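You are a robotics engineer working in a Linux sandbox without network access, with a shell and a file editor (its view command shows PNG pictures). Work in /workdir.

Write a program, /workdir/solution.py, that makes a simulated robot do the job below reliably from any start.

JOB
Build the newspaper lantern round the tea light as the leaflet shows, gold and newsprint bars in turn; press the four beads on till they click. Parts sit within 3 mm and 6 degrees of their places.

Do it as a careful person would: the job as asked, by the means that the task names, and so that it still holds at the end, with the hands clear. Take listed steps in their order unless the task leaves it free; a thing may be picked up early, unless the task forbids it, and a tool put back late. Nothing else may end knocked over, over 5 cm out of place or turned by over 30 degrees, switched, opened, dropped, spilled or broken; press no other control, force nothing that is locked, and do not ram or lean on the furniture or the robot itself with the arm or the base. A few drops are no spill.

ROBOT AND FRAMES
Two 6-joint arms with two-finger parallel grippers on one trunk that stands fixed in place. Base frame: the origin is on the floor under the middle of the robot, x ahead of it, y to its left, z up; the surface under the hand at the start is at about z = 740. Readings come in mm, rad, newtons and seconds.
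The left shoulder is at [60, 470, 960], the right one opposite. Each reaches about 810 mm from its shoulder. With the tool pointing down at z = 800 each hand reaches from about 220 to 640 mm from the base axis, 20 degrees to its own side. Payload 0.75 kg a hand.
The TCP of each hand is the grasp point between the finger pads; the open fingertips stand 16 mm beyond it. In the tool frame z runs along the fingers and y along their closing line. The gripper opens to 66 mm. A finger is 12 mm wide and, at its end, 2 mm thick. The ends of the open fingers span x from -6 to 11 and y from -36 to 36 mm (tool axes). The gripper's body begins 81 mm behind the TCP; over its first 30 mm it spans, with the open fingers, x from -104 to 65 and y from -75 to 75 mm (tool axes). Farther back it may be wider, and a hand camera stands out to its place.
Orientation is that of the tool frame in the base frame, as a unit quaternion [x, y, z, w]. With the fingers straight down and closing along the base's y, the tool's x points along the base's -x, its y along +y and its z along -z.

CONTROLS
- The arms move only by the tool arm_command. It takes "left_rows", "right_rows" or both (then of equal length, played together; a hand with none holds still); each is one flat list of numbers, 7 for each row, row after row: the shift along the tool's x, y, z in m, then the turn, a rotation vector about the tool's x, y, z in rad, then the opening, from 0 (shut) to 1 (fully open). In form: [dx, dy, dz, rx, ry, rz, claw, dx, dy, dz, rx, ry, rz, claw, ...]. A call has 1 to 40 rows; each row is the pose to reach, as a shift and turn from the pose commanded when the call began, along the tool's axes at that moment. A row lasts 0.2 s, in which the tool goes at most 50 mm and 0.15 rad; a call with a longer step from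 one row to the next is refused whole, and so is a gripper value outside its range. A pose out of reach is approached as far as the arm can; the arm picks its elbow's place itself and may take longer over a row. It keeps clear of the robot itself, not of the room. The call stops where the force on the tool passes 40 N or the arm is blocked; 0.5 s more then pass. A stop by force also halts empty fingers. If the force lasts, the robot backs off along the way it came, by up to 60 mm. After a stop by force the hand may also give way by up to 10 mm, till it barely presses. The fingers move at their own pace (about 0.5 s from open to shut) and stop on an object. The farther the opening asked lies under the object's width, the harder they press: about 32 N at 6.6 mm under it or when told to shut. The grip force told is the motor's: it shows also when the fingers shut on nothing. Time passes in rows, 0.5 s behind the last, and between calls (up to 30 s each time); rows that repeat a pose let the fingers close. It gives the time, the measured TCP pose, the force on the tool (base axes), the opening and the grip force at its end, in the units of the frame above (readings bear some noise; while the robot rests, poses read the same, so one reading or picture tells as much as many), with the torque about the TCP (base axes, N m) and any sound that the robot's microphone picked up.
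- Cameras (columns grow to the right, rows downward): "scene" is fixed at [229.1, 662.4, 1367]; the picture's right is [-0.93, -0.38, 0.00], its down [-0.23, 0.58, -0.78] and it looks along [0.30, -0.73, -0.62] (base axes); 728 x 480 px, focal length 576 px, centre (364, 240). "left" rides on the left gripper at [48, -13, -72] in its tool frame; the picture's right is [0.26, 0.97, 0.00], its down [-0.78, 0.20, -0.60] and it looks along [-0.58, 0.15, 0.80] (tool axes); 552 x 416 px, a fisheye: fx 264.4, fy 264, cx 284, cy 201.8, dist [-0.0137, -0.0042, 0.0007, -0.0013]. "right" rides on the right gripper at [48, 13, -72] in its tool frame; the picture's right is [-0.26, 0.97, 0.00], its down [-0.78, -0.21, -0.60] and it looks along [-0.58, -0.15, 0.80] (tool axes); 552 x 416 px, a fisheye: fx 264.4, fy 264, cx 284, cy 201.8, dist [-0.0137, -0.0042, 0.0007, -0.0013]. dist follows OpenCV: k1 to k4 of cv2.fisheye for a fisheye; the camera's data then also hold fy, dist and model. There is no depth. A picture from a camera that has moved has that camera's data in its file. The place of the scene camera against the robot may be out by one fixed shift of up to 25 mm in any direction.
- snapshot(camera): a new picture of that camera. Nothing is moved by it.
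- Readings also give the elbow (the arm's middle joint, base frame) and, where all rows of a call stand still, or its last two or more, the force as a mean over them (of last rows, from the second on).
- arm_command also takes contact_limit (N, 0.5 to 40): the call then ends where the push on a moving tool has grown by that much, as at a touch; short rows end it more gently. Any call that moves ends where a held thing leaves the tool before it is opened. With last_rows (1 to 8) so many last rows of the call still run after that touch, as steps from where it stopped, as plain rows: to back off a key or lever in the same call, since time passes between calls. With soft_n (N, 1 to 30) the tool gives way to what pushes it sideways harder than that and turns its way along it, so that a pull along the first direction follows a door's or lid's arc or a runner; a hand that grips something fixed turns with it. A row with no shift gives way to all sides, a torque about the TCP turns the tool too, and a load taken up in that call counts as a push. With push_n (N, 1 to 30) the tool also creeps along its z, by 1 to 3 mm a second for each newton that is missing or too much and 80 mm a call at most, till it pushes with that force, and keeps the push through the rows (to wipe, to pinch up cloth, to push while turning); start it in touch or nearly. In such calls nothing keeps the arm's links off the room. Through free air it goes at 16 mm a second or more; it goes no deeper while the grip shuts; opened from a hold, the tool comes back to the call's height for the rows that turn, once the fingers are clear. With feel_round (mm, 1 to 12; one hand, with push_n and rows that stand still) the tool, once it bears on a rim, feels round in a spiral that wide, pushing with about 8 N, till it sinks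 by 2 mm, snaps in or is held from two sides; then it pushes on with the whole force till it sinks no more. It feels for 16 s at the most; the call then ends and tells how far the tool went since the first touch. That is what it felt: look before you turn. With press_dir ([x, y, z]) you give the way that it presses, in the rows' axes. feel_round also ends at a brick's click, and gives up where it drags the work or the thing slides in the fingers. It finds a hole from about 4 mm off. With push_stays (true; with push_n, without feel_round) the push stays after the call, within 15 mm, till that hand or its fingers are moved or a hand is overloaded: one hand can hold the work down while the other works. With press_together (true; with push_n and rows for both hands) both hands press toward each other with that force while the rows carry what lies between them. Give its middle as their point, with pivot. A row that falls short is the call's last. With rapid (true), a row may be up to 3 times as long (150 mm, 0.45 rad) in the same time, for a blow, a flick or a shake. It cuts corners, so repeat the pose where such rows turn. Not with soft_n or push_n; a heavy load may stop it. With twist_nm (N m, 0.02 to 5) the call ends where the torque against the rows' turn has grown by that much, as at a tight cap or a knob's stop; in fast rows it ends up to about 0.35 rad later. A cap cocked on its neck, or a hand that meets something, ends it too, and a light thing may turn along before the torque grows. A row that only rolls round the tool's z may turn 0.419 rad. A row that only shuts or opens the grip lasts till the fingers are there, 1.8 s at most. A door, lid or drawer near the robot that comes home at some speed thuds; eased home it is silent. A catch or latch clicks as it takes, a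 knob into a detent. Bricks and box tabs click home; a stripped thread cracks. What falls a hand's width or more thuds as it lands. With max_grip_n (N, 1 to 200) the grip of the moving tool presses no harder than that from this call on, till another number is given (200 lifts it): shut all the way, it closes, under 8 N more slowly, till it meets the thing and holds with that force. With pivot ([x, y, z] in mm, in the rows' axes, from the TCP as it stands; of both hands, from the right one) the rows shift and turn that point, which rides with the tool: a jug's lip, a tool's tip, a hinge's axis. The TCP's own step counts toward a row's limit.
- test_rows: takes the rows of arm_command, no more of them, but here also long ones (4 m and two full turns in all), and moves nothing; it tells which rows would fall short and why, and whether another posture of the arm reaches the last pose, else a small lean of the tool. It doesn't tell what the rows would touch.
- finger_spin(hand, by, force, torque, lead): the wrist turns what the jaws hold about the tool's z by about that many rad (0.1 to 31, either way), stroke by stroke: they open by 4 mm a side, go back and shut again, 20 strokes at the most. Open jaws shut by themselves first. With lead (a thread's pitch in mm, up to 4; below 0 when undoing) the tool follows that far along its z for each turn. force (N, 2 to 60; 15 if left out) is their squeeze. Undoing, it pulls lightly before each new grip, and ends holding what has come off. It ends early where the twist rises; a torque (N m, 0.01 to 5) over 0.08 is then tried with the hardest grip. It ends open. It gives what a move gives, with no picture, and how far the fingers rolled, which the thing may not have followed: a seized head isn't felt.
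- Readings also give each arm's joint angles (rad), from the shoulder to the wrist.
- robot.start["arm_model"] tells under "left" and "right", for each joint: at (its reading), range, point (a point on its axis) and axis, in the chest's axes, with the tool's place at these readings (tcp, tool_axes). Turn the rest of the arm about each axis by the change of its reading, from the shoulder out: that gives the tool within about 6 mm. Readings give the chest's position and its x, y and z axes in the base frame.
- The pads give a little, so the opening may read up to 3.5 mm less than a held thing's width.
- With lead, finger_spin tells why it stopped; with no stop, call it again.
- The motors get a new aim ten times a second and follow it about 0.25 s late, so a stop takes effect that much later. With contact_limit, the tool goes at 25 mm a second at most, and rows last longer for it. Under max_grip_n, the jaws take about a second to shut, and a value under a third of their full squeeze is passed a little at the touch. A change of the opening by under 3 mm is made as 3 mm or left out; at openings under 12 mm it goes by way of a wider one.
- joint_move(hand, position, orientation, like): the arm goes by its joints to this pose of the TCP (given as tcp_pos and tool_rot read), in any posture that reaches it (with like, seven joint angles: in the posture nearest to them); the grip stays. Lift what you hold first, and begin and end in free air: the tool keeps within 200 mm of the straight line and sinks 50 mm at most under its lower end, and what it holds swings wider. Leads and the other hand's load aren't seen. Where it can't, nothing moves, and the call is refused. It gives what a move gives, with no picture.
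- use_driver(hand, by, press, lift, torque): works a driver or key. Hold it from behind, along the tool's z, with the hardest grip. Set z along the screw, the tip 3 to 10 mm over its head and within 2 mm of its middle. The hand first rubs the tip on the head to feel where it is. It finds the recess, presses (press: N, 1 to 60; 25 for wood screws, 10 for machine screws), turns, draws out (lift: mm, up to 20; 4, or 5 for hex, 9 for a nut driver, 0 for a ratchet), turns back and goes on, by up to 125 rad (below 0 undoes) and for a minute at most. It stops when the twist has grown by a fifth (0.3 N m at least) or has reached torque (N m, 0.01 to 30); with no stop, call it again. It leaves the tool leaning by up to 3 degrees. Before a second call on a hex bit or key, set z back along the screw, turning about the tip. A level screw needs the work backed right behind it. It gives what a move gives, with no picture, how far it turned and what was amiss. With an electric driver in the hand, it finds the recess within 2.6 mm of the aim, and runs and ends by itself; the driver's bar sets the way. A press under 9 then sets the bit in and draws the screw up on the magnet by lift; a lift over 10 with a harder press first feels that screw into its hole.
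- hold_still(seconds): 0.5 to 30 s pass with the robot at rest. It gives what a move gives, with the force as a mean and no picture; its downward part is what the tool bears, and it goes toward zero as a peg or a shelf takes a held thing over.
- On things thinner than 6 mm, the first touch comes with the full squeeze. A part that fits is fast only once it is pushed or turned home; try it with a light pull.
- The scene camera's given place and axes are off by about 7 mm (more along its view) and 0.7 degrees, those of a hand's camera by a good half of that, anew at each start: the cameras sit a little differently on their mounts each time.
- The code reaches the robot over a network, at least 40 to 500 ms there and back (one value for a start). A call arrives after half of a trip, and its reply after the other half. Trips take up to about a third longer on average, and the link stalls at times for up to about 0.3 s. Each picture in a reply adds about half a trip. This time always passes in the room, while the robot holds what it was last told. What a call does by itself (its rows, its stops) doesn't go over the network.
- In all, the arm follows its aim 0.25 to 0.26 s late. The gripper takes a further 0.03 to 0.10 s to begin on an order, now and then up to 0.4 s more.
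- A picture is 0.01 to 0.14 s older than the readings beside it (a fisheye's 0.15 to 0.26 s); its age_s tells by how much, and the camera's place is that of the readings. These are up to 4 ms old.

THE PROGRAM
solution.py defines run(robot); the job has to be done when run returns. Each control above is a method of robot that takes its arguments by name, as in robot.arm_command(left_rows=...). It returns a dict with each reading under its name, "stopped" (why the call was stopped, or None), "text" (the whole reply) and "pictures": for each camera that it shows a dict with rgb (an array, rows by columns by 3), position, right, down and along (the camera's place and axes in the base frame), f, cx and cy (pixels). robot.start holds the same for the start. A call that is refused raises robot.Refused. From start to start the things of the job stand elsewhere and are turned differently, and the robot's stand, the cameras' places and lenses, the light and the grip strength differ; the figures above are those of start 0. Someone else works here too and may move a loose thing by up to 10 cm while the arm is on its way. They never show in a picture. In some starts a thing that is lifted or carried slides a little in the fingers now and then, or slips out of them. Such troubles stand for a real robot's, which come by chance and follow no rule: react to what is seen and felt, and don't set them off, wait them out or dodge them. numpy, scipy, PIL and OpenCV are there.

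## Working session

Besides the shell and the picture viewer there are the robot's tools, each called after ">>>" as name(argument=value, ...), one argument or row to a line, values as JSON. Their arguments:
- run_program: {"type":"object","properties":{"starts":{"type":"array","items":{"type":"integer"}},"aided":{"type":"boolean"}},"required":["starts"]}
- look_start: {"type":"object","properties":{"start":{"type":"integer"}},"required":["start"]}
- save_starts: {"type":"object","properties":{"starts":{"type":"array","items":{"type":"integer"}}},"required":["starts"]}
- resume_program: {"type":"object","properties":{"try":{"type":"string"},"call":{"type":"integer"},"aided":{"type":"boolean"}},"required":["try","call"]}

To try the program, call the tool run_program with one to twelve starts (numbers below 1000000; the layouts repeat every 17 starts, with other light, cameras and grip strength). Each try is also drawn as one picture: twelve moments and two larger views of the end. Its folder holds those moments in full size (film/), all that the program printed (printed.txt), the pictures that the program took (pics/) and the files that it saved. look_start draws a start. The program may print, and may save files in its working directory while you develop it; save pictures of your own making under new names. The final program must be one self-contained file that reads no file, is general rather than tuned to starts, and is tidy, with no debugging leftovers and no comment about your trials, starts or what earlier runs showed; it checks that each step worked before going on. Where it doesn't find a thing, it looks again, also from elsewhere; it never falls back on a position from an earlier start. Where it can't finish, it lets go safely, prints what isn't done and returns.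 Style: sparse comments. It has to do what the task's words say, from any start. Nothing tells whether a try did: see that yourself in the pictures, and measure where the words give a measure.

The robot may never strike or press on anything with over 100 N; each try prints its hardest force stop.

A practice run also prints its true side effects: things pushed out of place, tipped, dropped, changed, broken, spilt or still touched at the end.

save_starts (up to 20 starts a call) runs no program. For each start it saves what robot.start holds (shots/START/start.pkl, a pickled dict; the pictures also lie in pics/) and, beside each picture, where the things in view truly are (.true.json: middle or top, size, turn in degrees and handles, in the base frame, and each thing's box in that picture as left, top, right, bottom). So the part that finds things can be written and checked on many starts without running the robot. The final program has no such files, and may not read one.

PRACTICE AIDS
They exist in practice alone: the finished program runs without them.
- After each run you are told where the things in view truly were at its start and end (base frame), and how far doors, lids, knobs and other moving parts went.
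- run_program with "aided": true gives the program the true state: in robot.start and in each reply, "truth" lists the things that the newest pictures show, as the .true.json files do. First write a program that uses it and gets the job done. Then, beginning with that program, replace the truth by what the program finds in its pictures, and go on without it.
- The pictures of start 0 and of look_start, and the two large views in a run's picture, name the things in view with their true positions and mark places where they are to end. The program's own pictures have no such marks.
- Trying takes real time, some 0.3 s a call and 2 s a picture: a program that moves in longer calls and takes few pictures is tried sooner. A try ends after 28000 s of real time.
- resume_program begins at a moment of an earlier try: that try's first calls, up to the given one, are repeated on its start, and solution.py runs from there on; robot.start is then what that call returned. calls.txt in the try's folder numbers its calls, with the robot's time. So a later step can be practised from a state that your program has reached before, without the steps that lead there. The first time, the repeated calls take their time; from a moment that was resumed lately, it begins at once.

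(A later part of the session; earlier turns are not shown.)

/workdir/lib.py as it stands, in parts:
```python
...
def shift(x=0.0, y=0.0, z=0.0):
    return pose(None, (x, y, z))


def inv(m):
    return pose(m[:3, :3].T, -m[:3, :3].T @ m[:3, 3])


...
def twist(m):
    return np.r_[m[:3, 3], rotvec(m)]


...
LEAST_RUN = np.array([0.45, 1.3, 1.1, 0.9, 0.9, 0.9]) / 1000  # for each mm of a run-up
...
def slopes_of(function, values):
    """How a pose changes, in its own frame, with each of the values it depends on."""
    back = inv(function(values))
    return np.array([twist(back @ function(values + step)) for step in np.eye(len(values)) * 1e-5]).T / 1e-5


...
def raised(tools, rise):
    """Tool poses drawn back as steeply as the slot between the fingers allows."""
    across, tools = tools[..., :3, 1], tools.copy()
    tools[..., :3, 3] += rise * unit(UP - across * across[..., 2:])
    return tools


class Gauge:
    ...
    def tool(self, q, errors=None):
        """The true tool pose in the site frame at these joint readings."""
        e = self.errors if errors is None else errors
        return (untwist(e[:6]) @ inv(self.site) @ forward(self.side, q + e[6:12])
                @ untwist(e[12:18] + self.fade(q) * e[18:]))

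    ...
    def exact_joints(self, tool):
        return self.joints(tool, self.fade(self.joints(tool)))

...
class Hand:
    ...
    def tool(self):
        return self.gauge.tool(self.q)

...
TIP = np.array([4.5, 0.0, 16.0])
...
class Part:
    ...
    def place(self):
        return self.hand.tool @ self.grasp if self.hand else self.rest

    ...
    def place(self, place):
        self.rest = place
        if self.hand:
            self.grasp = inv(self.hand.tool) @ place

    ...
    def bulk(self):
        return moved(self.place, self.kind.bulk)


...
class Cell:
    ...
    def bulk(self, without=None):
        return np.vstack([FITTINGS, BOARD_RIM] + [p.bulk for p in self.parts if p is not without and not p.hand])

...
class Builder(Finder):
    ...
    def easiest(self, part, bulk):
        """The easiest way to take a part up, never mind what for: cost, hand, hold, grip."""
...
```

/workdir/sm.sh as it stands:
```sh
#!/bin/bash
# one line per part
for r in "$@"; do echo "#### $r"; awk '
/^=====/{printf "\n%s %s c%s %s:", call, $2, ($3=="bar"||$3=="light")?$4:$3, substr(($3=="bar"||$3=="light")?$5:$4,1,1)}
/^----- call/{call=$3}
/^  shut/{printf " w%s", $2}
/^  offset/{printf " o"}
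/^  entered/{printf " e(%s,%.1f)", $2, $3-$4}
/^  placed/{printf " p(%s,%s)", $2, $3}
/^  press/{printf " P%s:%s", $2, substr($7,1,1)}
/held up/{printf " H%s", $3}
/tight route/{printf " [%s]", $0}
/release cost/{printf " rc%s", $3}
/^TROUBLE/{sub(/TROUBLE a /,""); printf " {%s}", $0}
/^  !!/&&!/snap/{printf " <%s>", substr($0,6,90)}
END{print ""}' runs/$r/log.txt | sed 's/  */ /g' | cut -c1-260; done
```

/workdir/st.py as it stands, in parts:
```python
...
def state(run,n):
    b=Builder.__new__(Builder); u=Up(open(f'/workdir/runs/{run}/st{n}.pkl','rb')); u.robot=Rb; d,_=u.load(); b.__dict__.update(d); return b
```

```bash
cd /workdir; cat src/f_room.py src/i_cell.py src/j_find.py
```

```text
# ---------------------------------------------------------------- room to move

def balls(points, radius):
    points = np.vstack(points)
    return np.c_[points, np.full(len(points), radius)]


def circle(radius, count, x=0.0, y=0.0, z=0.0):
    a = np.arange(count) * TAU / count
    return np.c_[x + radius * np.cos(a), y + radius * np.sin(a), np.full(count, z)]


def rim(xs, ys, z):
    corners = np.array([(xs[i], ys[j], z) for i, j in ((0, 0), (0, 1), (1, 1), (1, 0), (0, 0))])
    return [np.linspace(a, b, int(np.linalg.norm(b - a) / 7)) for a, b in zip(corners, corners[1:])]


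def moved(place, bulk):
    return np.c_[carry(place, bulk[:, :3]), bulk[:, 3]]


FITTINGS = np.vstack([
    balls([np.linspace((*p, FOOT_TOP), (*p, POST_TOP - POST_RADIUS), 16) for p in POSTS], POST_RADIUS),
    balls([peg.centre + 2 * UP for peg in PEGS], 3.5),
    balls([(x, y, 3) for x in (20, 80) for y in (-180, -240)], 3),
    balls(rim((-58, 58), (-58, 58), FOOT_TOP - 2) + [circle(23, 24, z=FOOT_TOP + 2)], 2)])
TOWER = [box((-52, 52), (-52, 52), (0, POST_TOP), BROWN)]
BOARD_RIM = balls(rim((-158, 118), (-278, 278), -2), 2)

PALM = [box((-20, 20), (-76, 76), (-105, -81), BLACK), box((20, 65), (-28, 28), (-105, -74), BLACK),
        box((-120, -20), (-22, 22), (-140, -95), BLACK), box((-42, 32), (-35, 35), (-230, -105), BLACK)]
ARM_BULK = np.vstack([balls([(0, y, z) for y in (-30, 30) for z in (5, -25, -55)], 28),
                      balls([(0, y, -95) for y in (-55, 0, 55)] + [(x, 0, -105) for x in (-95, -50, 40)], 36),
                      balls([(0, 0, z) for z in (-140, -180, -220)], 45)])
TIP = np.array([4.5, 0.0, 16.0])
DECK_CORNER = (200, np.inf, 855)


def beyond_board(x, y):
    return np.maximum(np.abs(x + 20) - 140, np.abs(y) - 280)


def beyond_foot(x, y):
    return np.maximum(np.abs(x), np.abs(y)) - FOOT_HALF


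def floor_height(x, y):
    return np.where(beyond_foot(x, y) < 0, FOOT_TOP, np.where(beyond_board(x, y) < 0, 0, -BOARD_THICK))


def gripper_gap(tools, width, bulk):
    """How far the gripper stays from a set of balls, for each of many tool poses. Its far parts get a margin."""
    hulls = [(hull, side * width / 2, margin) for side in (-1, 1) for hull, margin in zip(FINGERS[side], (0, 2))]
    hulls += [(hull, 0, 8) for hull in PALM]
    local = (bulk[None, :, :3] - tools[:, None, :3, 3]) @ tools[:, :3, :3]
    gap = np.full(len(tools), 80.0)
    for hull, y, margin in hulls:
        points = local - (0, y, 0)
        row, column = np.nonzero(np.sum((points - hull.centre) ** 2, 2) < (hull.bound + 35 + bulk[:, 3]) ** 2)
        away = (points[row, column] @ hull.planes[:, :3].T + hull.planes[:, 3]).max(1)
        np.minimum.at(gap, row, away - bulk[column, 3] - margin)
    return gap


def ground_gap(tools, width, wall, base=None):
    """How far the gripper stays from the work, from the leaflet beyond x = wall, and from the robot's own deck."""
    corners = [hull.corners for hull in PALM]
    for side, (end, root) in FINGERS.items():
        edges = np.linspace(end.corners[:4], end.corners[4:], 19)[1:6].reshape(-1, 3)
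        corners.append(np.vstack([end.corners, edges, root.corners]) + (0, side * width / 2, 0))
    corners = np.vstack(corners)
    points = corners @ tools[:, :3, :3].transpose(0, 2, 1) + tools[:, None, :3, 3]
    x, y, z = np.moveaxis(points, -1, 0)
    gap = z + BOARD_THICK
    for out, up in ((beyond_board(x, y), z), (beyond_foot(x, y), z - FOOT_TOP)):
        gap = np.minimum(gap, np.where((out > 0) & (up > 0), np.hypot(out, up), np.maximum(out, up)))
    # Fingertips may go near the ground; the palm may not.
    gap += np.where(corners[:, 2] > 0, np.minimum(2 * gap, 4), np.where(corners[:, 2] < -70, -4, 0))
    gap = np.minimum(gap, (wall + 0.7 * (z + BOARD_THICK) - x) * 0.8)
    if base is not None:
        gap = np.minimum(gap, (carry(inv(base), points) - DECK_CORNER).max(2))
    return gap.min(1)


def load_gap(places, load, bulk):
    """How far a part stays from a set of balls, for each of many poses."""
    points = load[:, :3] @ places[:, :3, :3].transpose(0, 2, 1) + places[:, None, :3, 3]
    away, index = cKDTree(bulk[:, :3]).query(points, k=2)
    return ((away - bulk[index, 3]).min(2) - load[:, 3]).min(1)


def strain(q):
    """A cost for postures in which the arm is inexact: elbow or wrist nearly straight."""
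    cost = ((np.maximum(1.0 - q[..., 2], 0) / 0.2) ** 2 + (np.maximum(0.8 - q[..., 4], 0) / 0.25) ** 2
            + 0.04 * (q[..., 3] ** 2 + q[..., 5] ** 2))
    return np.where(np.all((q > LOWEST) & (q < HIGHEST), -1), cost, np.inf)


# ---------------------------------------------------------------- moving about and looking

class Trouble(Exception):
    """A step did not go as it should."""


def dome(elevations, count):
    return np.array([rz(a) @ ry(-e)[:, 0] for e in elevations for a in np.arange(count) * TAU / count])


STEEP, SLANT, LOW, AROUND = dome((0.85, 1.1, 1.4), 8), dome((0.75, 1.0), 12), dome((0.65,), 16), dome((0.45, 0.7, 0.95), 18)
DETOURS = ((0, 0), (0, 0.2), (0.2, 0), (0, 0.4), (0.45, 0), (0.3, 0.4))


class Cell:
    """The two hands among the parts."""

    def __init__(self, robot):
        self.robot, self.hands = robot, [Hand(robot, 'left'), Hand(robot, 'right')]
        self.parts, self.lost = [], [Part(kind) for kind in KINDS for _ in range(kind.count)]
        self.foot, self.wall, self.stale, self.in_vain = pose(), 152.0, True, 0

    def other(self, hand):
        return self.hands[hand is self.hands[0]]

    def lose(self, part, how):
        if part.hand:
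            part.hand.let_go()
        part.seat, self.stale = None, True
        self.parts.remove(part)
        self.lost.append(part)
        raise Trouble(f'a {part.kind.name} {how}')

    def check(self, hand):
        """Raises if the hand has lost what it held or its last move was cut short."""
        part = hand.load
        if part and ('left the tool' in (hand.stopped or '') or hand.width < part.hold.widths[0] / 2):
            if part.goal is None or np.linalg.norm((part.place - part.goal)[:2, 3]) > 8:
                self.lose(part, 'slipped from the fingers')
            hand.leave_in(part.goal)
            hand.grip(part.hold.loose)
            raise Trouble(f'a {part.kind.name} slipped from the fingers over its place')
        if hand.stopped:
            raise Trouble(hand.stopped)

    def bulk(self, without=None):
        return np.vstack([FITTINGS, BOARD_RIM] + [p.bulk for p in self.parts if p is not without and not p.hand])

    def gap(self, hand, tools, width, bulk):
        near = cKDTree(tools[:, :3, 3]).query(bulk[:, :3], distance_upper_bound=230)[0] < np.inf
        return np.minimum(gripper_gap(tools, width, bulk[near]), ground_gap(tools, width, self.wall, hand.gauge.base))

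    def rate(self, hand, tools, widths, bulk, rises=(0,), comfort=6.0):
        """A cost for each tool pose, and for the way up from it; infinite where it won't do."""
        flat = tools.reshape(-1, 4, 4)
        cost = np.maximum(strain(hand.gauge.joints(flat)), strain(hand.gauge.joints(raised(flat, rises[-1]))) - 1)
        gap = np.full(len(flat), 80.0)
        for rise in rises:
            for width in widths:
                fit = np.flatnonzero(cost < np.inf)
                if len(fit):
                    gap[fit] = np.minimum(gap[fit], self.gap(hand, raised(flat[fit], rise), width, bulk))
                    cost[gap < 0.1 * comfort] = np.inf
        return (cost + 3 * np.maximum(1 - gap / comfort, 0) ** 2).reshape(tools.shape[:-2])

    def cheapest(self, hand, tools, fees, *terms):
        """The least sum of fee and rate among many tool poses, and its index."""
        flat, fees = tools.reshape(-1, 4, 4), np.broadcast_to(fees, tools.shape[:-2]).ravel()
        least, best = fees + strain(hand.gauge.joints(flat)), (np.inf, 0)
        for batch in np.array_split(np.argsort(least), len(flat) // 100 + 1):
            if least[batch[0]] >= best[0]:
                break
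            cost = fees[batch] + self.rate(hand, flat[batch], *terms)
            best = min(best, (cost.min(), batch[np.argmin(cost)]))
        return best[0], np.unravel_index(best[1], tools.shape[:-2])

    @staticmethod
    def arm_bulk(hand, q):
        tool, wrist = hand.gauge.tool(q), hand.gauge.tool(q * [1, 1, 1, 1, 0, 1])
        forearm = carry(tool, (0, 0, -HAND)) - np.arange(1, 6)[:, None] * 60 * wrist[:3, 2]
        load = [moved(tool @ hand.load.grasp, hand.load.kind.bulk[::8] + (0, 0, 0, 6))] if hand.load else []
        return np.vstack([moved(tool, ARM_BULK), balls([forearm], 45)] + load)

    def apart(self, hand, path, bulk):
        """The room between an arm and a set of balls, at each point of its path."""
        own = np.array([self.arm_bulk(hand, q) for q in path])
        return (np.linalg.norm(own[:, :, None, :3] - bulk[:, :3], axis=-1) - own[..., 3:] - bulk[:, 3]).min((1, 2))

    def route(self, hand, goal, opening):
        """Joint readings along a way to the goal, raised, swung out and drawn in as far as need be.

        With it comes the room to spare from the things below and from the other arm.
        The fingers go to their new opening on the middle stretch.
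        """
        count = int(np.abs((goal - hand.q) * [4, 4, 3, 2, 2, 1]).max() / 0.25) + 8
        share = np.linspace(0, 1, 2 * count + 1)[:, None]
        other, bulk, ways = self.other(hand), self.bulk(), []
        for (out, back), lift in product(DETOURS, (0, 0.05, 0.1, 0.16, 0.24, 0.34, 0.48)):
            hump = np.abs(np.sin(np.pi * share)) ** 0.8 * [-out, -lift - back, 1.2 * back, 0, 0, 0]
            path = np.clip(hand.q + (goal - hand.q) * share ** 2 * (3 - 2 * share) + hump, LOWEST, HIGHEST)
            tools = np.array([hand.gauge.tool(q) for q in path])
            gap = self.gap(hand, tools, hand.width, bulk)
            if hand.load:
                places, load = tools @ hand.load.grasp, hand.load.kind.bulk
                gap = np.minimum(gap, load_gap(places, load, bulk))
                gap = np.minimum(gap, [np.min(moved(p, load) @ [0, 0, 1, -1]) for p in places])
            elif abs(opening - hand.width) > 1:
                gap[count + 7:] = np.inf
                gap[count - 3:] = np.minimum(gap[count - 3:], self.gap(hand, tools[count - 3:], opening, bulk))
            gaps = np.array([gap, self.apart(hand, path, self.arm_bulk(other, other.q))])
            gone = np.linalg.norm(tools[:, :3, 3] - tools[[0, -1], None, :3, 3], axis=2)
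            need = np.max([np.minimum((gaps[:, [0, -1], None] + rate * gone).min(1) - 2, most)
                           for rate, most in ((0.15, 25), (0.5, 8))], 0)
            spare = ((gaps - need) * np.where(gaps < 8, 4, 1)).min(1)
            ways.append((min(*spare, 0) - 6 * (out + back + lift), path[2::2], spare))
            if spare.min() >= 0 or (spare[0] > -4 and spare[1] >= 0 and lift > 0.4):
                break
        return max(ways, key=first)[1:]

    def travel(self, hand, tool, opening=GAPE):
        goal, other = hand.gauge.exact_joints(tool), self.other(hand)
        if strain(goal) == np.inf:
            raise Trouble('a pose is out of reach')
        hand.sync()
        if not other.load and self.apart(hand, [goal], self.arm_bulk(other, other.q))[0] < 20:
            self.park(other)
        path, spare = self.route(hand, goal, opening)
        if spare[1] < -5 or spare[0] < -12:
            self.park(hand if other.load or spare[1] >= -5 else other)
            path, spare = self.route(hand, goal, opening)
        if spare.min() < -2:  # DEV
            log('  tight route', spare)
        if spare.min() < -18:
            raise Trouble('there is no free way')
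        if not hand.load and opening != hand.opening:
            path, start = path[len(path) // 2 - 1:], path[:len(path) // 2 - 1]
            hand.follow(start)
            self.check(hand)
            hand.opening = opening
        hand.trim, hand.tried = np.zeros(6), 0
        hand.follow(path)
        self.check(hand)

    def park(self, hand):
        """Takes a hand out of the way, and tells whether it had to move."""
        home = backward(hand.side, pose(DOWN, (330, hand.side * 400, 1000)))
        if np.abs(hand.q - home).max() < 0.1:
            return False
        hand.sync()
        hand.follow(self.route(hand, home, hand.opening)[0])
        self.check(hand)
        return True

    def blockers(self, hand):
        other = self.other(hand)
        return finger_bodies(hand.tool, hand.width) + finger_bodies(other.tool, other.width) + [(PALM, other.tool)]

    def bodies(self, without=None):
        return [p.body for p in self.parts if p is not without] + [(TABLE_TOP, pose())]

    def look(self, hand, picture=None):
        """Takes a picture and lets the board and the foot in it correct the arm's gauge."""
        picture = picture or hand.snapshot()
        doubt, tool = hand.gauge.doubt(hand.q), hand.tool
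        view = View(picture, tool @ hand.mount)
        sights = [(view, BOARD + FOOT, self.blockers(hand) + self.bodies())]
        sure = np.diag(doubt)[:3].max() < 5
        for reaches in ((10, 4, 4), (40, 20, 8, 4, 4))[not sure:]:
            fit = Fit(sights, pose(), doubt, reaches, hinge=tool)
            view.trusted = fit.cover > 0.6 and fit.count > 15
            if view.trusted:
                hand.gauge.learn(hand.q, inv(fit.place) @ tool, fit.spread)
                break
        view.camera, view.blockers = hand.tool @ hand.mount, self.blockers(hand)
        log('  look', hand.name, twist(inv(tool) @ hand.tool) * [1, 1, 1, 57, 57, 57], round(fit.cover, 2), fit.count)
        return view

    def fit(self, part, views, spread, reaches, hinge=np.eye(4), start=(0, 0, 0)):
        others = self.bodies(part) + [(BOARD, pose()), (FOOT + PEGS, self.foot)]
        sights = [(view, part.kind.shape, view.blockers + others) for view in views]
        fit = (BeadFit if part.kind is BEAD else Fit)(sights, part.place @ shift(*start), spread, reaches, part.place, hinge)
        log('  fit', part.kind.name, twist(inv(part.place) @ fit.place) * [1, 1, 1, 57, 57, 57], round(fit.cover, 2), fit.count)
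        return fit

    def vantage(self, hands, points, directions, distances, fees=0.0, avoid=None):
        """Brings the camera of one of the hands to see some points from one of the directions, and tells which hand."""
        target = points.mean(0)
        eyes = np.array([target + d * directions for d in distances]).reshape(-1, 3)
        fees = np.ravel([fees + np.zeros(len(directions)) + 0.7 * k for k in range(len(distances))])
        along = unit(target - eyes)
        across = unit(np.cross(along, UP + [1e-3, 0, 0]))
        frames = np.tile(np.eye(4), (len(eyes), 1, 1))
        frames[:, :3] = np.stack([np.cross(across, along), across, along, eyes], -1)
        options = [(np.inf, None, None)] * 5
        for hand in hands:
            # The target is to show just above the fingertips.
            tools = frames[:, None] @ [pose(rz(a) @ ry(0.3)) @ shift(*-hand.mount[:3, 3]) for a in np.arange(8) * TAU / 8]
            cost = 0.4 * self.rate(hand, tools, (GAPE,), self.bulk(), comfort=150) + fees[:, None]
            other = self.other(hand)
            stands = avoid or [other.q]
            bulk, there = np.vstack([self.arm_bulk(other, q) for q in stands]), other.gauge.tool(stands[0])
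            screens = finger_bodies(there, other.width) + [(PALM, there)] if other.load else []
            screens += [(TOWER, pose())] * bool(beyond_foot(*target[:2]) > 0 and self.parts)
            for i, j in zip(*np.unravel_index(np.argsort(cost, None), cost.shape)):
                if cost[i, j] >= options[-1][0]:
                    break
                hidden = cast(screens, eyes[i], unit(points - eyes[i]))[0] < np.linalg.norm(points - eyes[i], axis=1) - 3
                q = hand.gauge.exact_joints(tools[i, j])
                room = self.apart(hand, [q], bulk)[0] if other.load else np.inf
                if strain(q) < np.inf and room > 8:
                    total = cost[i, j] + 6 * hidden.mean() + 0.1 * np.abs(q - hand.q).max() + max(1.5 - room / 30, 0)
                    options = sorted(options + [(total, hand, tools[i, j])], key=first)[:-1]
        for need, (cost, hand, tool) in product((-5, -16), options):
            if hand and (not self.other(hand).load or self.route(hand, hand.gauge.exact_joints(tool), GAPE)[1].min() > need):
                log('  vantage', hand.name, round(cost, 2), hand.gauge.exact_joints(tool))
                if np.abs(hand.gauge.exact_joints(tool) - hand.q).max() > 0.1:
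                    self.travel(hand, tool)
                return hand
        if any(self.other(hand).load and self.park(hand) for hand in hands):
            return self.vantage(hands, points, directions, distances, fees[:len(directions)], avoid)
        raise Trouble('there is no view of the work')


# ---------------------------------------------------------------- finding the parts

LOOKOUTS = np.array([(x, side * y, 0.0) for side in (1, -1) for x, y in ((-90, 85), (70, 85), (70, 235), (-90, 235))])


def awkward(part):
    """Whether a part may lie otherwise than flat on the board."""
    return part.kind is BEAD or part.place[2, 2] < 0.995 or beyond_board(*part.bulk[:, :2].T).max() > -5


class Finder(Cell):
    def calibrate(self, hand):
        """Finds how the camera truly sits on the hand, from pictures of the fingers at two openings."""
        shots = [(self.robot.start['pictures'][hand.name], hand.width)]
        hand.grip(30)
        shots.append((hand.snapshot(), hand.width))
        hand.grip(GAPE)
        sights = [(View(picture, hand.mount),
                   [finger(side, [(z, xs, np.add(ys, width / 2)) for z, xs, ys in FINGER_END]) for side in (-1, 1)], [])
                  for picture, width in shots]
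        fit = Fit(sights, pose(), [3] * 3 + [0.005] * 3, (25, 10, 4, 4))
        log('calibrate', twist(fit.place), fit.cover)
        hand.mount = inv(fit.place) @ hand.mount

    def locate(self, hand):
        """Finds the board and the foot with one hand's camera, from where it is or else from elsewhere."""
        for spot in (None, (300, 210), (400, 310), (400, 120)):
            if spot:
                hand.jump(backward(hand.side, pose(ry(-0.25) @ DOWN, (spot[0], hand.side * spot[1], 1060))))
            picture = hand.snapshot() if spot else self.robot.start['pictures'][hand.name]
            hand.gauge = Gauge(hand.side, find_site(View(picture, forward(hand.side, hand.q) @ hand.mount)))
            if self.look(hand, picture).trusted:
                return
        raise Trouble('the board with the foot is not to be seen')

    def free_hands(self):
        return [hand for hand in self.hands if not hand.load]

    def lies(self, part, place, views):
        """Notes where a loose part lies, and of a bead how clear it is which way its hole points."""
        turn = part.place[:3, :3] if np.linalg.norm((place - part.place)[:3, 3]) < 15 else np.eye(3)
        part.place, part.views = place, views
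        self.wall = max(self.wall, part.bulk[:, 0].max() + 8)
        if part.kind is BEAD:
            near = sorted(views, key=lambda view: np.linalg.norm(view.camera[:3, 3] - place[:3, 3]))[:5]
            fit = self.fit(part, near, (4, 4, 1), (10,))
            hole = hole_from(signs := fit.hole_signs())
            part.place = pose(turn if hole is None else swing(-UP, hole), fit.place[:3, 3])
            part.plain = signs.max() > 0.25

    def close_views(self, place, count=2):
        """Close views of a spot, one after the other, from all round it."""
        point = place[None, :3, 3]
        directions, distances = (SLANT, (175, 205)) if count == 2 else (LOW, (150, 180))
        fees = 2 * (directions @ place[:3, 0]) ** 2 * (count == 2)
        for _ in range(count):
            view = self.look(self.vantage(self.free_hands(), point, directions, distances, fees))
            facing = unit(directions[:, :2]) @ unit(view.camera[:2, 3] - point[0, :2])
            fees = fees + 6 * ((1 + facing) / 2) ** (count - 1)
            yield view

    def study(self, part):
        """Looks more closely at a part that may lie awkwardly; at a bead till its hole shows, if it does."""
        part.studied, views, kind = True, [], part.kind
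        for view in self.close_views(part.place, 4 if kind is BEAD else 2):
            views.append(view)
            if len(views) == 2:
                score, place = lay(kind, views, spot_of(part.place))
                log('  study', kind.name, round(score, 2), twist(place))
                if score < 0.5 * kind.clear:
                    self.lose(part, 'is not where it was')
                views += part.views * bool(np.linalg.norm((place - part.place)[:3, 3]) < 12)
            if len(views) >= 2:
                self.lies(part, lay(kind, views, spot_of(place))[1], views)
                if part.plain:
                    return

    def search(self, views, thorough):
        """Looks for the lost parts in the views. If thorough, it goes and checks doubtful finds."""
        enough = max(0.85 - 0.15 * self.in_vain, 0.55)
        for kind in KINDS:
            wanted = [part for part in self.lost if part.kind is kind]
            known = np.vstack([FITTINGS] + [part.bulk for part in self.parts])
            spots = likely_spots(kind, views, known, len(wanted) + 2) if wanted else []
            for score, place in sorted((lay(kind, views, spot) for spot in spots), key=lambda find: -find[0]):
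                log('  find', kind.name, round(score, 2), twist(place))
                if not wanted or score < (enough - 0.35 if thorough else 1) * kind.clear:
                    break
                if load_gap(place[None], kind.bulk, known)[0] < -3.5:
                    continue
                seen = views
                if score < kind.clear:
                    seen = list(self.close_views(place))
                    score, place = lay(kind, seen, spot_of(place))
                    log('  closer', round(score, 2), twist(place))
                    if score < enough * kind.clear:
                        continue
                part = min(wanted, key=lambda p: np.linalg.norm((p.place - place)[:3, 3]))
                part.steady = np.linalg.norm((part.place - place)[:3, 3]) < 6
                part.studied = seen is not views and kind is not BEAD
                wanted.remove(part)
                self.lost.remove(part)
                self.parts.append(part)
                self.lies(part, place, seen)
                known = np.vstack([known, part.bulk])

    def survey(self):
        """Looks over the work surface until the lost parts are found, first near where one was last."""
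        views, points, self.stale = [], LOOKOUTS + 30 * rz(2.4 * self.in_vain)[:, 0] * bool(self.in_vain), False
        if self.parts:
            points = points[np.argsort(np.linalg.norm(points - self.lost[-1].place[:3, 3], axis=1))]
        for point in points:
            views.append(self.look(self.vantage(self.free_hands(), point[None], STEEP, (225, 255), 6 * (1 - STEEP[:, 2]))))
            if len(views) == len(points) or (self.parts and len(views) in (2, 4)):
                self.search(views, len(views) > 2)
            if not self.lost:
                break
        self.in_vain = self.in_vain + 1 if self.lost else 0
```

```bash
cd /workdir; mkdir -p old/s7; cp src/*.py lib.py old/s7/; cat t64.py; echo ------; cat t66.py; echo ------; cat aided.py; echo -----; cat x_full.py; echo ----; cat ed.py; cat st.py
```

```text
from st import *
import lib; lib.log=lambda *a:None
b=state('036_start94',99)
part,plan=b.choose(NEWS_BAR,STEPS[2][1])
cost,hand,hold,grip=plan; goal=part.place@grip
print(hand.name,twist(part.place),hand.gauge.exact_joints(goal))
hand.q=hand.gauge.exact_joints(raised(goal,42))
path=hand.run_up(goal,9)
q=path[-1]
for p in path: print((p-q)*1000,carry(hand.gauge.tool(p),TIP)-carry(goal,TIP))
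hand.q=q
print(hand.slopes(TIP)[:3]/1000)
------
from st import *
import lib; lib.log=lambda *a:None
b=state('036_start97',268)
part=[p for p in b.parts if p.kind is NEWS_BAR and p.seat is None][0]
print(twist(part.place))
hand=b.hands[0]; bulk=b.bulk()
for hold in part.kind.holds:
    grips=(part.kind.turns[:,None]@hold.grips).reshape(-1,4,4); T=part.place@grips
    st=strain(hand.gauge.joints(T)); ok=st<np.inf
    for w in (hold.wide,hold.wide-4):
        gg=np.min([gripper_gap(raised(T,r),w,bulk) for r in LIFTS],0); gr=np.min([ground_gap(raised(T,r),w,b.wall,hand.gauge.base) for r in LIFTS],0)
        g=np.where(ok,np.minimum(gg,gr),-99); i=np.argsort(-g)[:4]
        for k in i: print(w,'gap %.1f %.1f strain %.1f'%(gg[k],gr[k],st[k]),'tip',carry(T[k],TIP),'z',T[k][:3,2])
------
# dev scaffolding: truth, logging
import sys,pickle,time; sys.path.insert(0,'/workdir')
import lib
from lib import *
np.set_printoptions(precision=2,suppress=True,linewidth=200)
KIND={'gold bar':GOLD_BAR,'newsprint bar':NEWS_BAR,'bangle crown':CROWN,'battery tea light':LIGHT,'top bead':BEAD}
BYNAME={k.name:k for k in KIND.values()}
def truth(tr,S): return [(KIND[t['name']],pose(rz(np.radians(t['yaw'])),np.array(t['centre'])-S[:3,3]+[0,0,{LIGHT:-18}.get(KIND[t['name']],0)]),t['tilt']) for t in tr if t['name'] in KIND]
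LOG=[None]; CUR=[None]
def flog(*a):
    if LOG[0]: print(*[round(float(x),2) if isinstance(x,(float,np.floating)) else (np.array(x) if isinstance(x,tuple) else x) for x in a],file=LOG[0],flush=True)
lib.log=flog
class Spy:
    def __init__(s,robot):
        s.r=robot; s.Refused=robot.Refused; s.start=robot.start; s.truth=robot.start.get('truth',[]); s.n=0; s.t=robot.start.get('time_s',0); s.events=[]
        if s.t!=0 or 'left_width' not in s.start: s.start=pickle.load(open('/workdir/shots/0/start.pkl','rb'))
    def __getattr__(s,name):
        def f(**k):
            r=getattr(s.r,name)(**k); s.truth=r.get('truth',s.truth); s.n+=1; s.t=r.get('time_s',s.t)
            t=[l for l in r['text'].split('\n') if 'hear' in l]
            if t or r.get('stopped'): flog('  !!',s.n,name,r.get('stopped'),t); s.events.append((s.n,(r.get('stopped') or '')[:60],t))
            return r
        return f
SEATS=[s for k,ss in STEPS for s in ss]
HOLDS=[h for k in KINDS for h in k.holds]+[ANYHOW]
class Pk(pickle.Pickler):
    def persistent_id(s,o):
        if isinstance(o,Kind): return ('k',o.name)
        if isinstance(o,Hold): return ('h',HOLDS.index(o))
        if isinstance(o,Spy): return ('r',0)
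        if isinstance(o,View): return ('v',0)
        if isinstance(o,np.ndarray):
            for i,x in enumerate(SEATS):
                if x is o: return ('s',i)
class Up(pickle.Unpickler):
    def persistent_load(s,p): return {'k':lambda:BYNAME[p[1]],'h':lambda:HOLDS[p[1]],'r':lambda:s.robot,'v':lambda:None,'s':lambda:SEATS[p[1]]}[p[0]]()
class Dev(Builder):
    """The real program; the truth, if there, is only logged."""
    def __init__(s,robot):
        LOG[0]=open('log.txt','w'); super().__init__(Spy(robot)); s.book=[]; s.t0=time.time(); s.S=None; s.notes=[]
        F=[t['centre'] for t in s.robot.truth if t['name']=='lantern foot']
        if F: s.S=shift(F[0][0],F[0][1],752)
    def say(s,part,P=None):
        P=part.place if P is None else P
        T=[t for t in truth(s.robot.truth,s.S) if t[0] is part.kind] if s.S is not None else []
        if not T: return ''
        k,p,t=min(T,key=lambda a:np.linalg.norm(a[1][:3,3]-P[:3,3])); return f"TRUE {p[:3,3]} yaw {np.degrees(yaw_of(p)):.0f} tilt {t}"
    def fit(s,part,*a,**k):
        f=super().fit(part,*a,**k); flog('     ',f.place[:3,3],s.say(part,f.place),'call',s.robot.n); return f
    def lies(s,part,*a):
        super().lies(part,*a); flog('  lies',part.kind.name,part.place[:3,3],'yaw %.0f tilt %.0f'%(np.degrees(yaw_of(part.place)),np.degrees(np.arccos(part.place[2,2].clip(-1,1)))),s.say(part))
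    def lose(s,part,how):
        s.notes.append(f'{part.kind.name} {how} @{s.robot.n}'); flog('  lose',s.say(part)); super().lose(part,how)
    def look(s,h,*a):
        v=super().look(h,*a)
        s.book.append(dict(n=s.robot.n if not a else 0,h=h.name,cam=dict(f=v.focal[0],fy=v.focal[1],cx=v.centre[0],cy=v.centre[1],dist=v.dist),camera=v.camera,tools=[x.tool for x in s.hands],widths=[x.width for x in s.hands],truth=s.robot.truth,S=s.S,foot=s.foot,parts=[(p.kind.name,p.place,p.hand and p.hand.name) for p in s.parts]))
        return v
    def advance(s,kind,seats):
        flog('----- call',s.robot.n,'sim %.0f real %.0f'%(s.robot.t,time.time()-s.t0)); s.dump(f'st{s.robot.n}.pkl'); s.save()
        super().advance(kind,seats)
    def dump(s,name):
        with open(name,'wb') as f: Pk(f).dump(({k:v for k,v in s.__dict__.items() if k not in('book','t0')},s.robot.n))
    def restore(s,name):
        u=Up(open(name,'rb')); u.robot=s.robot; d,s.robot.n=u.load(); s.__dict__.update(d)
        for p in s.parts+s.lost: p.views=[]
    def save(s): pickle.dump(s.book,open('log.pkl','wb'))
    def prepare(s):
        for h in s.hands: s.calibrate(h); s.locate(h)
    def go(s,f):
        import traceback
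        try: f(); print('END ok',end=' ')
        except (Trouble,s.robot.Refused) as t: print('GAVE UP',t,end=' ')
        except Exception: print(traceback.format_exc()[-900:]); flog(traceback.format_exc())
        try: s.leave()
        finally: s.save()
        print('sim %.0f real %.0f'%(s.robot.t,time.time()-s.t0),s.notes)
-----
import sys; sys.path.insert(0,'/workdir')
from aided import *
CAP=3900
class X(Dev):
    def advance(s,kind,seats):
        if time.time()-s.t0>CAP: raise s.robot.Refused('cap')
        super().advance(kind,seats)
def run(robot):
    b=X(robot)
    def job(): b.prepare(); b.build()
    b.go(job)
----
def sub(f,a,b,n=1):
    s=open('/workdir/src/'+f).read(); assert s.count(a)>=1,(f,a); assert n!=1 or s.count(a)==1,(f,a,s.count(a)); open('/workdir/src/'+f,'w').write(s.replace(a,b))
def between(f,a,b,new):
    s=open('/workdir/src/'+f).read(); assert s.count(a)==1,(f,a,s.count(a)); i=s.index(a); j=s.index(b,i+1) if b else len(s); open('/workdir/src/'+f,'w').write(s[:i]+new+s[j:])
# load a dumped builder state offline
from aided import *
import lib
class Rb:
    class Refused(Exception): pass
    n=0; truth=[]
def state(run,n):
    b=Builder.__new__(Builder); u=Up(open(f'/workdir/runs/{run}/st{n}.pkl','rb')); u.robot=Rb; d,_=u.load(); b.__dict__.update(d); return b
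```

```bash
cd /workdir; cat src/h_see.py | sed -n 1,215p
```

```text
# ---------------------------------------------------------------- finding things in pictures

def plane(xs, ys, z):
    """Points of a level plane as a picture: x along the rows, y down the columns."""
    return np.stack(np.broadcast_arrays(xs[None, :], ys[:, None], float(z)), -1)


def find_site(view):
    """The rough pose of the board and the foot, from a view whose camera is given in the base frame."""
    xs, ys, table = np.arange(0, 1000, 5.0), np.arange(-800, 800, 5.0), 740 + BOARD_THICK
    maps = np.zeros((len(ys), len(xs), 2), np.float32)
    for k, (stuff, z) in enumerate(((BLUE, table), (BROWN, table + FOOT_TOP))):
        pixels = view.project(plane(xs, ys, z))
        maps[..., k] = view.sample((view.level > -0.95) * (view.likeness(stuff, 0.12) - 0.3), pixels) * view.shows(pixels)
    best = (-np.inf,)
    for yaw in np.arange(-0.4, 0.41, 0.05):
        x, y, _ = np.moveaxis(plane(np.arange(-250, 251, 5.0), np.arange(-380, 381, 5.0), 0) @ rz(yaw), -1, 0)
        foot, out = beyond_foot(x, y) < 0, beyond_board(x, y)
        pattern = np.float32(np.dstack([(out < 0) * 1.0 - (out > 0) * (out < 50) - 4 * foot, 3 * foot]))
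        _, score, _, (i, j) = cv2.minMaxLoc(cv2.matchTemplate(maps, pattern, cv2.TM_CCORR))
        best = max(best, (score, yaw, xs[i] + 250, ys[j] + 380))
    return pose(rz(best[1]), (*best[2:], table))


SURFACE = plane(np.arange(-204, 301, 2.0), np.arange(-480, 481, 2.0), 0)
SURFACE[..., 2] = blur(floor_height(SURFACE[..., 0], SURFACE[..., 1]), 3)


def top_view(kind, views, known):
    """How much each spot of the work surface looks like a part of this kind, leaving out the known balls."""
    points, total, weights = SURFACE + (kind.under + kind.bulk[:, 2].mean()) * UP, 0, 0.03
    for view in views:
        free, eye = view.free.copy(), view.camera[:3, 3]
        radii = (known[:, 3] + 1.5) * view.focal[0] / np.linalg.norm(known[:, :3] - eye, axis=1)
        for (x, y), radius in zip(view.project(known[:, :3]), radii):
            cv2.circle(free, (round(x), round(y)), round(radius) + 1, 0, -1)
        pixels, away = view.project(points), eye - points
        weight = view.shows(pixels, 4) * view.sample(free, pixels) * (230 * away[..., 2] / np.sum(away ** 2, -1)) ** 2
        total, weights = total + weight * np.sqrt(view.sample(view.evidence(kind), pixels)), weights + weight
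    return cv2.morphologyEx(np.float32((total / weights) ** 2), cv2.MORPH_TOPHAT, np.ones((21, 21)))


def likely_spots(kind, views, known, count):
    """Where the footprint of a kind fits the top view best: x, y and yaw."""
    top, grid = top_view(kind, views, known), plane(*[np.arange(-84, 85, 2.0)] * 2, 0)
    best, yaws = np.zeros(top.shape), np.zeros(top.shape)
    for yaw in np.arange(0, kind.period + 0.01, 0.08):
        away = (cdist(grid[..., :2].reshape(-1, 2), kind.bulk[:, :2] @ rz(-yaw)[:2, :2]) - kind.bulk[:, 3]).min(1)
        inside, around = away < 0, (away > 4) & (away < 12)
        score = cv2.filter2D(top, -1, np.float32(inside / inside.sum() - around / around.sum()).reshape(grid.shape[:2]))
        yaws[score > best], best = yaw, np.maximum(best, score)
    spots = []
    while len(spots) < count and best.max() > 0.15:
        at = np.unravel_index(np.argmax(best), best.shape)
        spots.append(np.r_[SURFACE[at][:2], yaws[at]])
        local = (SURFACE - SURFACE[at]) @ rz(yaws[at])
        best[np.hypot(np.maximum(np.abs(local[..., 0]) - kind.bulk[:, 0].max(), 0), local[..., 1]) < 14] = 0
    return spots


def resting(kind, spots, roll):
    """The poses in which a part with that roll comes to lie at many spots (x, y, yaw)."""
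    points, radii = kind.bulk[:, :3] @ rx(roll).T, kind.bulk[:, 3]
    if kind is BEAD:
        points, radii = points - kind.under * UP, 0 * radii
    c, s = np.cos(spots[:, 2:]), np.sin(spots[:, 2:])
    x, y = spots[:, :1] + c * points[:, 0] - s * points[:, 1], spots[:, 1:2] + s * points[:, 0] + c * points[:, 1]
    need = radii - BOARD_THICK
    for out, top in ((beyond_board(x, y), 0), (beyond_foot(x, y), FOOT_TOP)):
        need = np.where(out < radii, top + np.sqrt(np.maximum(radii ** 2 - np.maximum(out, 0) ** 2, 0)), need)
    pitches = np.arange(-0.3, 0.31, 0.025) if kind in BARS else np.zeros(1)
    heights = ((need - points[:, 2])[:, None] + pitches[:, None] * points[:, 0]).max(2)
    lowest = np.argmin(heights + np.abs(pitches), 1)
    places = np.tile(np.eye(4), (len(spots), 1, 1))
    places[:, :3, :3] = Rotation.from_euler('ZYX', np.c_[spots[:, 2], pitches[lowest], np.full(len(spots), roll)]).as_matrix()
    places[:, :3, 3] = np.c_[spots[:, :2], heights.min(1)]
    return places


def rings(centres, normals, radius):
    across = unit(np.cross(normals, (0.31, 0.53, 0.79)))
    return np.array([centres + x * across + y * np.cross(normals, across) for x, y, _ in circle(radius, 10)])


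def hole_darkness(view, centres, normals):
    """How much darker than its surround the mouth of each of many holes shows, and how squarely it is seen."""
    inside, around = (np.array([view.sample(view.level, view.project(points)) for points in rings(centres, normals, radius)])
                      for radius in (1.4, 4.8))
    pixels, facing = view.project(centres), np.sum(unit(view.camera[:3, 3] - centres) * normals, -1)
    return np.percentile(around, 25, axis=0) - inside.mean(0), facing * view.shows(pixels) * view.sample(view.free, pixels)


def agreement(kind, views, places):
    """For each of many poses: how well the part's looks show on it and not beside it, and how well its holes show."""
    def placed(points):
        return np.array(points) @ places[:, :3, :3].transpose(0, 2, 1) + places[:, None, :3, 3]

    probes, looks, seen, holes = placed(kind.probes), 0, 0.1, 0
    for view in views:
        pixels, near = view.project(probes), (230 / np.linalg.norm(view.camera[:3, 3] - places[0, :3, 3])) ** 2
        weight = near * view.shows(pixels) * view.sample(view.free, pixels)
        looks, seen = looks + (weight * view.sample(view.evidence(kind), pixels)) @ kind.signs, seen + weight.mean(1)
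        if kind.holes:
            centres = placed([hole.centre for hole in kind.holes])
            dark, facing = hole_darkness(view, centres, placed([h.centre + h.axes[:, 2] for h in kind.holes]) - centres)
            holes = holes + near / 2 * np.sum(np.clip((facing - 0.25) / 0.4, 0, 1) * (np.clip(dark / 0.8, 0, 1) - 0.25), 1)
    return (looks + holes) / seen


def spot_of(place):
    return np.r_[place[:2, 3], yaw_of(place)]


def lay(kind, views, spot, rolls=(0, 0.25, -0.25, 0.5, -0.5, np.pi / 2)):
    """How well the best resting pose near a spot (x, y, yaw) agrees with the views, and that pose."""
    steps = np.arange(-3, 4)
    grid = np.stack(np.meshgrid(steps, steps, steps / 60 if kind.period else [0]), -1).reshape(-1, 3)
    views, best = [view for view in views if view.shows(view.project((*spot[:2], 0)), -20)], (-np.inf,)
    for roll in rolls if kind in BARS else (0,):
        centre = spot
        for step in (2.5, 0.8):
            places = resting(kind, centre + step * grid, roll)
            score = agreement(kind, views, places) - 2e-3 * np.linalg.norm(grid * (1, 1, 60), axis=1)
            centre, place = centre + step * grid[np.argmax(score)], places[np.argmax(score)]
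        level = np.ptp(floor_height(*moved(place, kind.bulk)[:, :2].T)) == 0
        score = score.max() - (0.3 if level else 0.01) * np.sin(2 * abs(roll))
        if score > best[0]:
            best = score, place
    return best


NORMALS = sphere(3000)


class Disc:
    """The circle that a bead makes in a view, sought within some reach of where its centre is expected."""

    def __init__(self, view, others, centre, reach):
        eye = view.camera[:3, 3]
        axes, far = swing(UP, centre - eye), np.linalg.norm(centre - eye)
        pixel = far / view.focal[0]
        radius = BEAD_RADIUS - 0.4 * pixel
        grid = plane(*[np.arange(-reach - 12, reach + 12.1, 0.5)] * 2, 0)
        away, pixels = np.linalg.norm(grid, axis=-1), view.project(centre + grid @ axes.T)
        green = view.sample(np.clip(view.green / (view.rgb[..., 1] + 12) / 0.12 - 0.6, 0, 1), pixels) * view.shows(pixels)
        near = away[2 * reach:-2 * reach, 2 * reach:-2 * reach]
        fill = cv2.filter2D(green, -1, np.float32((2.0 * (near < radius) - (near < 12)) / np.sum(near < radius)))
        at = np.unravel_index(np.argmax(fill - 0.08 * (away / reach) ** 2 - (away > reach)), fill.shape)
        guess = found = grid[at] + radius * UP
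        ways, offsets, stiffness = circle(1, 48), np.arange(-3.5, 2.6, 0.1), np.diag([0.25, 0.25, 11])
        for width in np.maximum((1.2, 0.6, 0.35, 0.25), pixel / 2):
            pixels = view.project(centre + (found * (1, 1, 0) + ways[:, None] * (found[2] + offsets)[:, None]) @ axes.T)
            profiles = view.sample(view.green, pixels)
            fall = -30 * pixel * gaussian_filter1d(profiles, 8 * pixel, 1, order=1, mode='nearest')
            outside = np.array([np.interp(offsets + 2 * pixel, offsets, profile) for profile in profiles])
            score = np.maximum(fall - np.maximum(outside, 0), 0)
            k = np.argmax(score * np.exp(-0.5 * (offsets / (2 * width + 0.5)) ** 2), 1)
            peak = fall * np.exp(-0.5 * ((offsets - offsets[k, None]) / (1.5 * pixel)) ** 2)
            peak = np.maximum(peak - 0.7 * peak.max(1, keepdims=True), 1e-9)
            misses = peak @ offsets / peak.sum(1)
            strength = np.minimum(score[np.arange(len(k)), k] / 12, 1) * view.shows(pixels[:, -1])
            weight = strength / (1 + (misses / width / np.where(misses > 0, 2, 1)) ** 2) ** 2 / (2 * width) ** 2
            weighted = (ways + UP).T * weight
            step = np.linalg.solve(weighted @ (ways + UP) + stiffness, weighted @ misses + stiffness @ (guess - found))
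            found = found + step
        self.cover = np.mean((np.abs(misses - (ways + UP) @ step) < 1.5 * width) & (strength > 0.3))
        self.view, self.others, self.fill, self.ray = view, others, fill[at], unit(centre + axes[:, :2] @ found[:2] - eye)
        self.expected, self.centre = centre, eye + self.ray * far * radius / found[2]
        along = np.outer(self.ray, self.ray)
        self.weight = self.cover ** 2 * ((np.eye(3) - along) / (0.2 + pixel / 4) ** 2 + along / (0.018 * far) ** 2)

    def hole_signs(self, turn):
        """How much speaks for or against the bead's hole in each of the NORMALS of a frame."""
        view, normals, eye = self.view, NORMALS @ turn.T, self.view.camera[:3, 3]
        mouths = eye + self.ray * np.linalg.norm(self.expected - eye) + BEAD.under * normals
        inside, around = (view.sample(view.shade, view.project(rings(mouths, normals, radius))) for radius in (1.5, 4.7))
        dark = np.percentile(around, 15, axis=0) - inside.mean(0)
        rays = (rings(self.expected + BEAD.under * normals, normals, 3)[::2] - eye).reshape(-1, 3)
        free = np.all((cast(self.others, eye, unit(rays))[0] > np.linalg.norm(rays, axis=1) - 3).reshape(-1, len(normals)), 0)
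        return free * np.clip((-normals @ self.ray - 0.2) / 0.3, 0, 1) * (np.clip(dark, 0, 0.8) - 0.06)


class BeadFit:
    """Like Fit, for a bead, whose outline tells nothing of its turn."""

    def __init__(self, sights, guess, spread, reaches, prior, hinge):
        centre, axes = prior[:3, 3], (prior @ hinge)[:3, :3]
        discs = [Disc(view, others, guess[:3, 3], min(reaches[0], 14))
                 for view, _, others in sights if view.shows(view.project(centre))]
        self.discs = [disc for disc in discs if disc.cover > 0.25 and disc.fill > 0.2]
        stiffness, move = axes / np.square(spread[:3]) @ axes.T, np.zeros(3)
        shares = np.ones(len(self.discs))
        for _ in range(3 if self.discs else 0):
            weights = [share * disc.weight for share, disc in zip(shares, self.discs)]
            move = np.linalg.solve(sum(weights) + stiffness, sum(w @ (d.centre - centre) for w, d in zip(weights, self.discs)))
            shares = [1 / (1 + np.sum(np.cross(d.centre - centre - move, d.ray) ** 2) / 2) for d in self.discs]
        self.place, self.count = shift(*move) @ prior, 16 * len(self.discs)
        self.cover = max((min(1.0, 2 * disc.cover) * share for share, disc in zip(shares, self.discs)), default=0.0)

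    def hole_signs(self, turn=np.eye(3)):
        return sum((disc.hole_signs(turn) for disc in self.discs), np.zeros(len(NORMALS)))


def hole_from(signs, least=0.08):
    """The direction from a bead's centre to its hole, if the signs are clear."""
    log('  hole', round(signs.max(), 2), NORMALS[np.argmax(signs)])
    return unit(np.maximum(signs - 0.7 * signs.max(), 0) @ NORMALS) if signs.max() > least else None
```

```bash
cd /workdir; cat > t68.py <<'E'
from st import *
import lib,glob,itertools; lib.log=lambda *a:None
from scipy.optimize import nnls
def old(h,goal,length):
    q, above = h.gauge.exact_joints(goal), raised(goal, length)
    away = h.gauge.exact_joints(above) - q
    away = np.where(away < -0.001, -1, 1) * np.maximum(np.abs(away), length * LEAST_RUN); away[1] = -abs(away[1]); return q,away
def new(h,goal,length,free=False):
    q, above = h.gauge.exact_joints(goal), raised(goal, length)
    straight = h.gauge.exact_joints(above) - q
    sides = np.where((straight < -0.001) | (np.arange(6) == 1), -1, 1)
    slopes = slopes_of(lambda j: h.gauge.tool(j) @ shift(*TIP), q) * np.array([1, 1, 1, 50, 50, 50])[:, None]
    opts=[]
    for s0 in ((1,-1) if free else (sides[0],)):
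        sides=sides.copy(); sides[0]=s0
        least = sides * length * LEAST_RUN
        x,r=nnls(slopes * sides, slopes @ (straight - least)); opts.append((r,least+sides*x))
    return q,min(opts,key=first)[1]
R=[]
for run in ('036_start94','036_start97','036_start91','035_start85','035_start100'):
    f=sorted(int(x.split('/st')[-1][:-4]) for x in glob.glob(f'runs/{run}/st*.pkl'))[0]
    b=state(run,f)
    for p in b.parts:
        c,h,hold,g=b.easiest(p,b.bulk())
        if c==np.inf: continue
        goal=p.place@g; row=[]
        for fn in (old,new,lambda *a:new(*a,True)):
            q,a=fn(h,goal,9); d=twist(inv(raised(goal,9)@shift(*TIP))@h.gauge.tool(q+a)@shift(*TIP)); row+=[d[1],np.hypot(d[0],d[2]),57*np.linalg.norm(d[3:])]
        R.append(row)
R=np.abs(R); print(len(R)); print(R.mean(0)); print(np.percentile(R,90,axis=0)); print(R.max(0))
E
python t68.py
```

```text
69
[3.57 3.13 0.71 2.3  1.15 0.68 0.23 0.26 0.97]
[4.72 4.35 0.81 3.67 2.58 0.79 0.6  0.63 1.21]
[5.1  5.47 0.92 4.03 3.33 1.14 1.03 0.76 1.27]
```

```bash
cd /workdir; python t66.py; ./sm.sh 036_start97 | head -40
```

```text
[ 57.5  293.2   -2.     0.02   2.21   2.21]
19 gap 5.6 -70.0 strain 0.3 tip [ 57.42 289.65  -2.  ] z [ 0.27 -0.96 -0.  ]
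19 gap 5.7 -70.0 strain 0.3 tip [ 48.43 289.84  -2.  ] z [ 0.27 -0.96 -0.  ]
19 gap 5.5 -70.0 strain 0.3 tip [ 66.48 291.95  -2.  ] z [ 0.27 -0.96 -0.  ]
19 gap 5.4 -70.0 strain 0.3 tip [ 57.48 292.15  -2.  ] z [ 0.27 -0.96 -0.  ]
15 gap 3.6 -70.0 strain 0.3 tip [ 57.42 289.65  -2.  ] z [ 0.27 -0.96 -0.  ]
15 gap 3.7 -70.0 strain 0.3 tip [ 48.43 289.84  -2.  ] z [ 0.27 -0.96 -0.  ]
15 gap 3.5 -70.0 strain 0.3 tip [ 66.48 291.95  -2.  ] z [ 0.27 -0.96 -0.  ]
15 gap 3.4 -70.0 strain 0.3 tip [ 57.48 292.15  -2.  ] z [ 0.27 -0.96 -0.  ]
24 gap 0.0 0.1 strain 1.7 tip [ 43.48 292.22  -5.29] z [ 0.19 -0.36 -0.91]
24 gap 0.0 0.1 strain 1.2 tip [ 43.48 292.22  -5.29] z [ 0.19 -0.36 -0.91]
24 gap 0.1 -0.5 strain 0.0 tip [ 43.48 292.22  -5.29] z [-0.21 -0.35 -0.91]
24 gap -0.1 -0.5 strain 0.0 tip [ 43.47 291.87  -6.19] z [-0.01 -0.36 -0.93]
20 gap 1.9 4.6 strain 0.0 tip [ 43.48 292.22  -5.29] z [-0.21 -0.35 -0.91]
20 gap 1.9 5.4 strain 1.7 tip [ 43.48 292.22  -5.29] z [ 0.19 -0.36 -0.91]
20 gap 1.9 5.5 strain 1.2 tip [ 43.48 292.22  -5.29] z [ 0.19 -0.36 -0.91]
20 gap 1.8 2.2 strain 0.0 tip [ 43.47 291.75  -5.06] z [-0.21 -0.48 -0.85]
33 gap -3.8 -11.8 strain 0.1 tip [ 15.47 292.37  -2.  ] z [-0.37 -0.82 -0.44]
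33 gap 3.0 -11.8 strain 0.4 tip [ 15.47 292.37  -2.  ] z [ 0.33 -0.83 -0.44]
33 gap -4.1 -13.2 strain 0.1 tip [ 15.49 293.12  -2.  ] z [-0.46 -0.69 -0.56]
33 gap -4.1 -13.2 strain 0.1 tip [ 99.47 291.31  -2.  ] z [ 0.43 -0.71 -0.56]
29 gap -3.5 -10.7 strain 0.1 tip [ 15.47 292.37  -2.  ] z [-0.37 -0.82 -0.44]
29 gap 1.6 -10.7 strain 0.4 tip [ 15.47 292.37  -2.  ] z [ 0.33 -0.83 -0.44]
29 gap -4.1 -13.2 strain 0.1 tip [ 15.49 293.12  -2.  ] z [-0.46 -0.69 -0.56]
29 gap -4.1 -13.2 strain 0.1 tip [ 99.47 291.31  -2.  ] z [ 0.43 -0.71 -0.56]
#### 036_start97

28 tea c0.9 l: w35.4 rc0.4 o e(0.55,-4.8) p(0.35,-0.31)
51 gold c0.7 r: w4.8 rc0.3 o e(1.09,-10.7) p(1.25,0.12)
75 gold c2.7 r: w4.8 rc1.5 o e(1.41,-8.6) p(1.16,0.07)
103 newsprint c0.2 r: w4.8 rc0.1 o e(1.13,-9.3) p(0.57,1.57)
127 newsprint c1.6 l: {newsprint bar is not where it was}
148 newsprint c5.2 r: w4.8 rc1.2 o e(0.63,-9.3) p(0.74,1.24)
174 gold c2.5 l: H1.98 w4.8 rc0.2 o e(1.58,-3.0) p(1.2,0.8)
205 gold c2.5 r: w4.8 rc0.7 o e(1.13,-10.5) p(1.05,0.46)
233 newsprint c0.7 r: w4.8 rc0.2 o o o e(1.42,-9.8) p(0.69,1.36) {newsprint bar is out of reach} {newsprint bar is out of reach}
303 newsprint c11.2 l: H3.57 H3.4 w11.4 rcinf H3.91 {newsprint bar was set down}
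329 newsprint c0.6 l: w4.8 rc0.2 o e(0.69,-11.6) p(0.75,1.58)
353 crown c2.5 l: w3.3 rc0.9 o e(1.21,-10.2) p(1.56,0.63)
376 bead c0.7 r: w15.9 rc0.2 o e(0.99,-5.3) p(0.14,3.45) P0:T
423 bead c0.7 r: w15.9 rc0.2 o e(2.27,-3.8) p(0.3,3.44) P0:T
475 bead c0.5 r: w16.2 rc0.0 o e(1.11,-6.2) p(0.5,2.66) P0:T
530 bead c2.3 r: w16.2 rc0.5 o e(1.43,-5.1) p(0.51,3.67) P0:T
```

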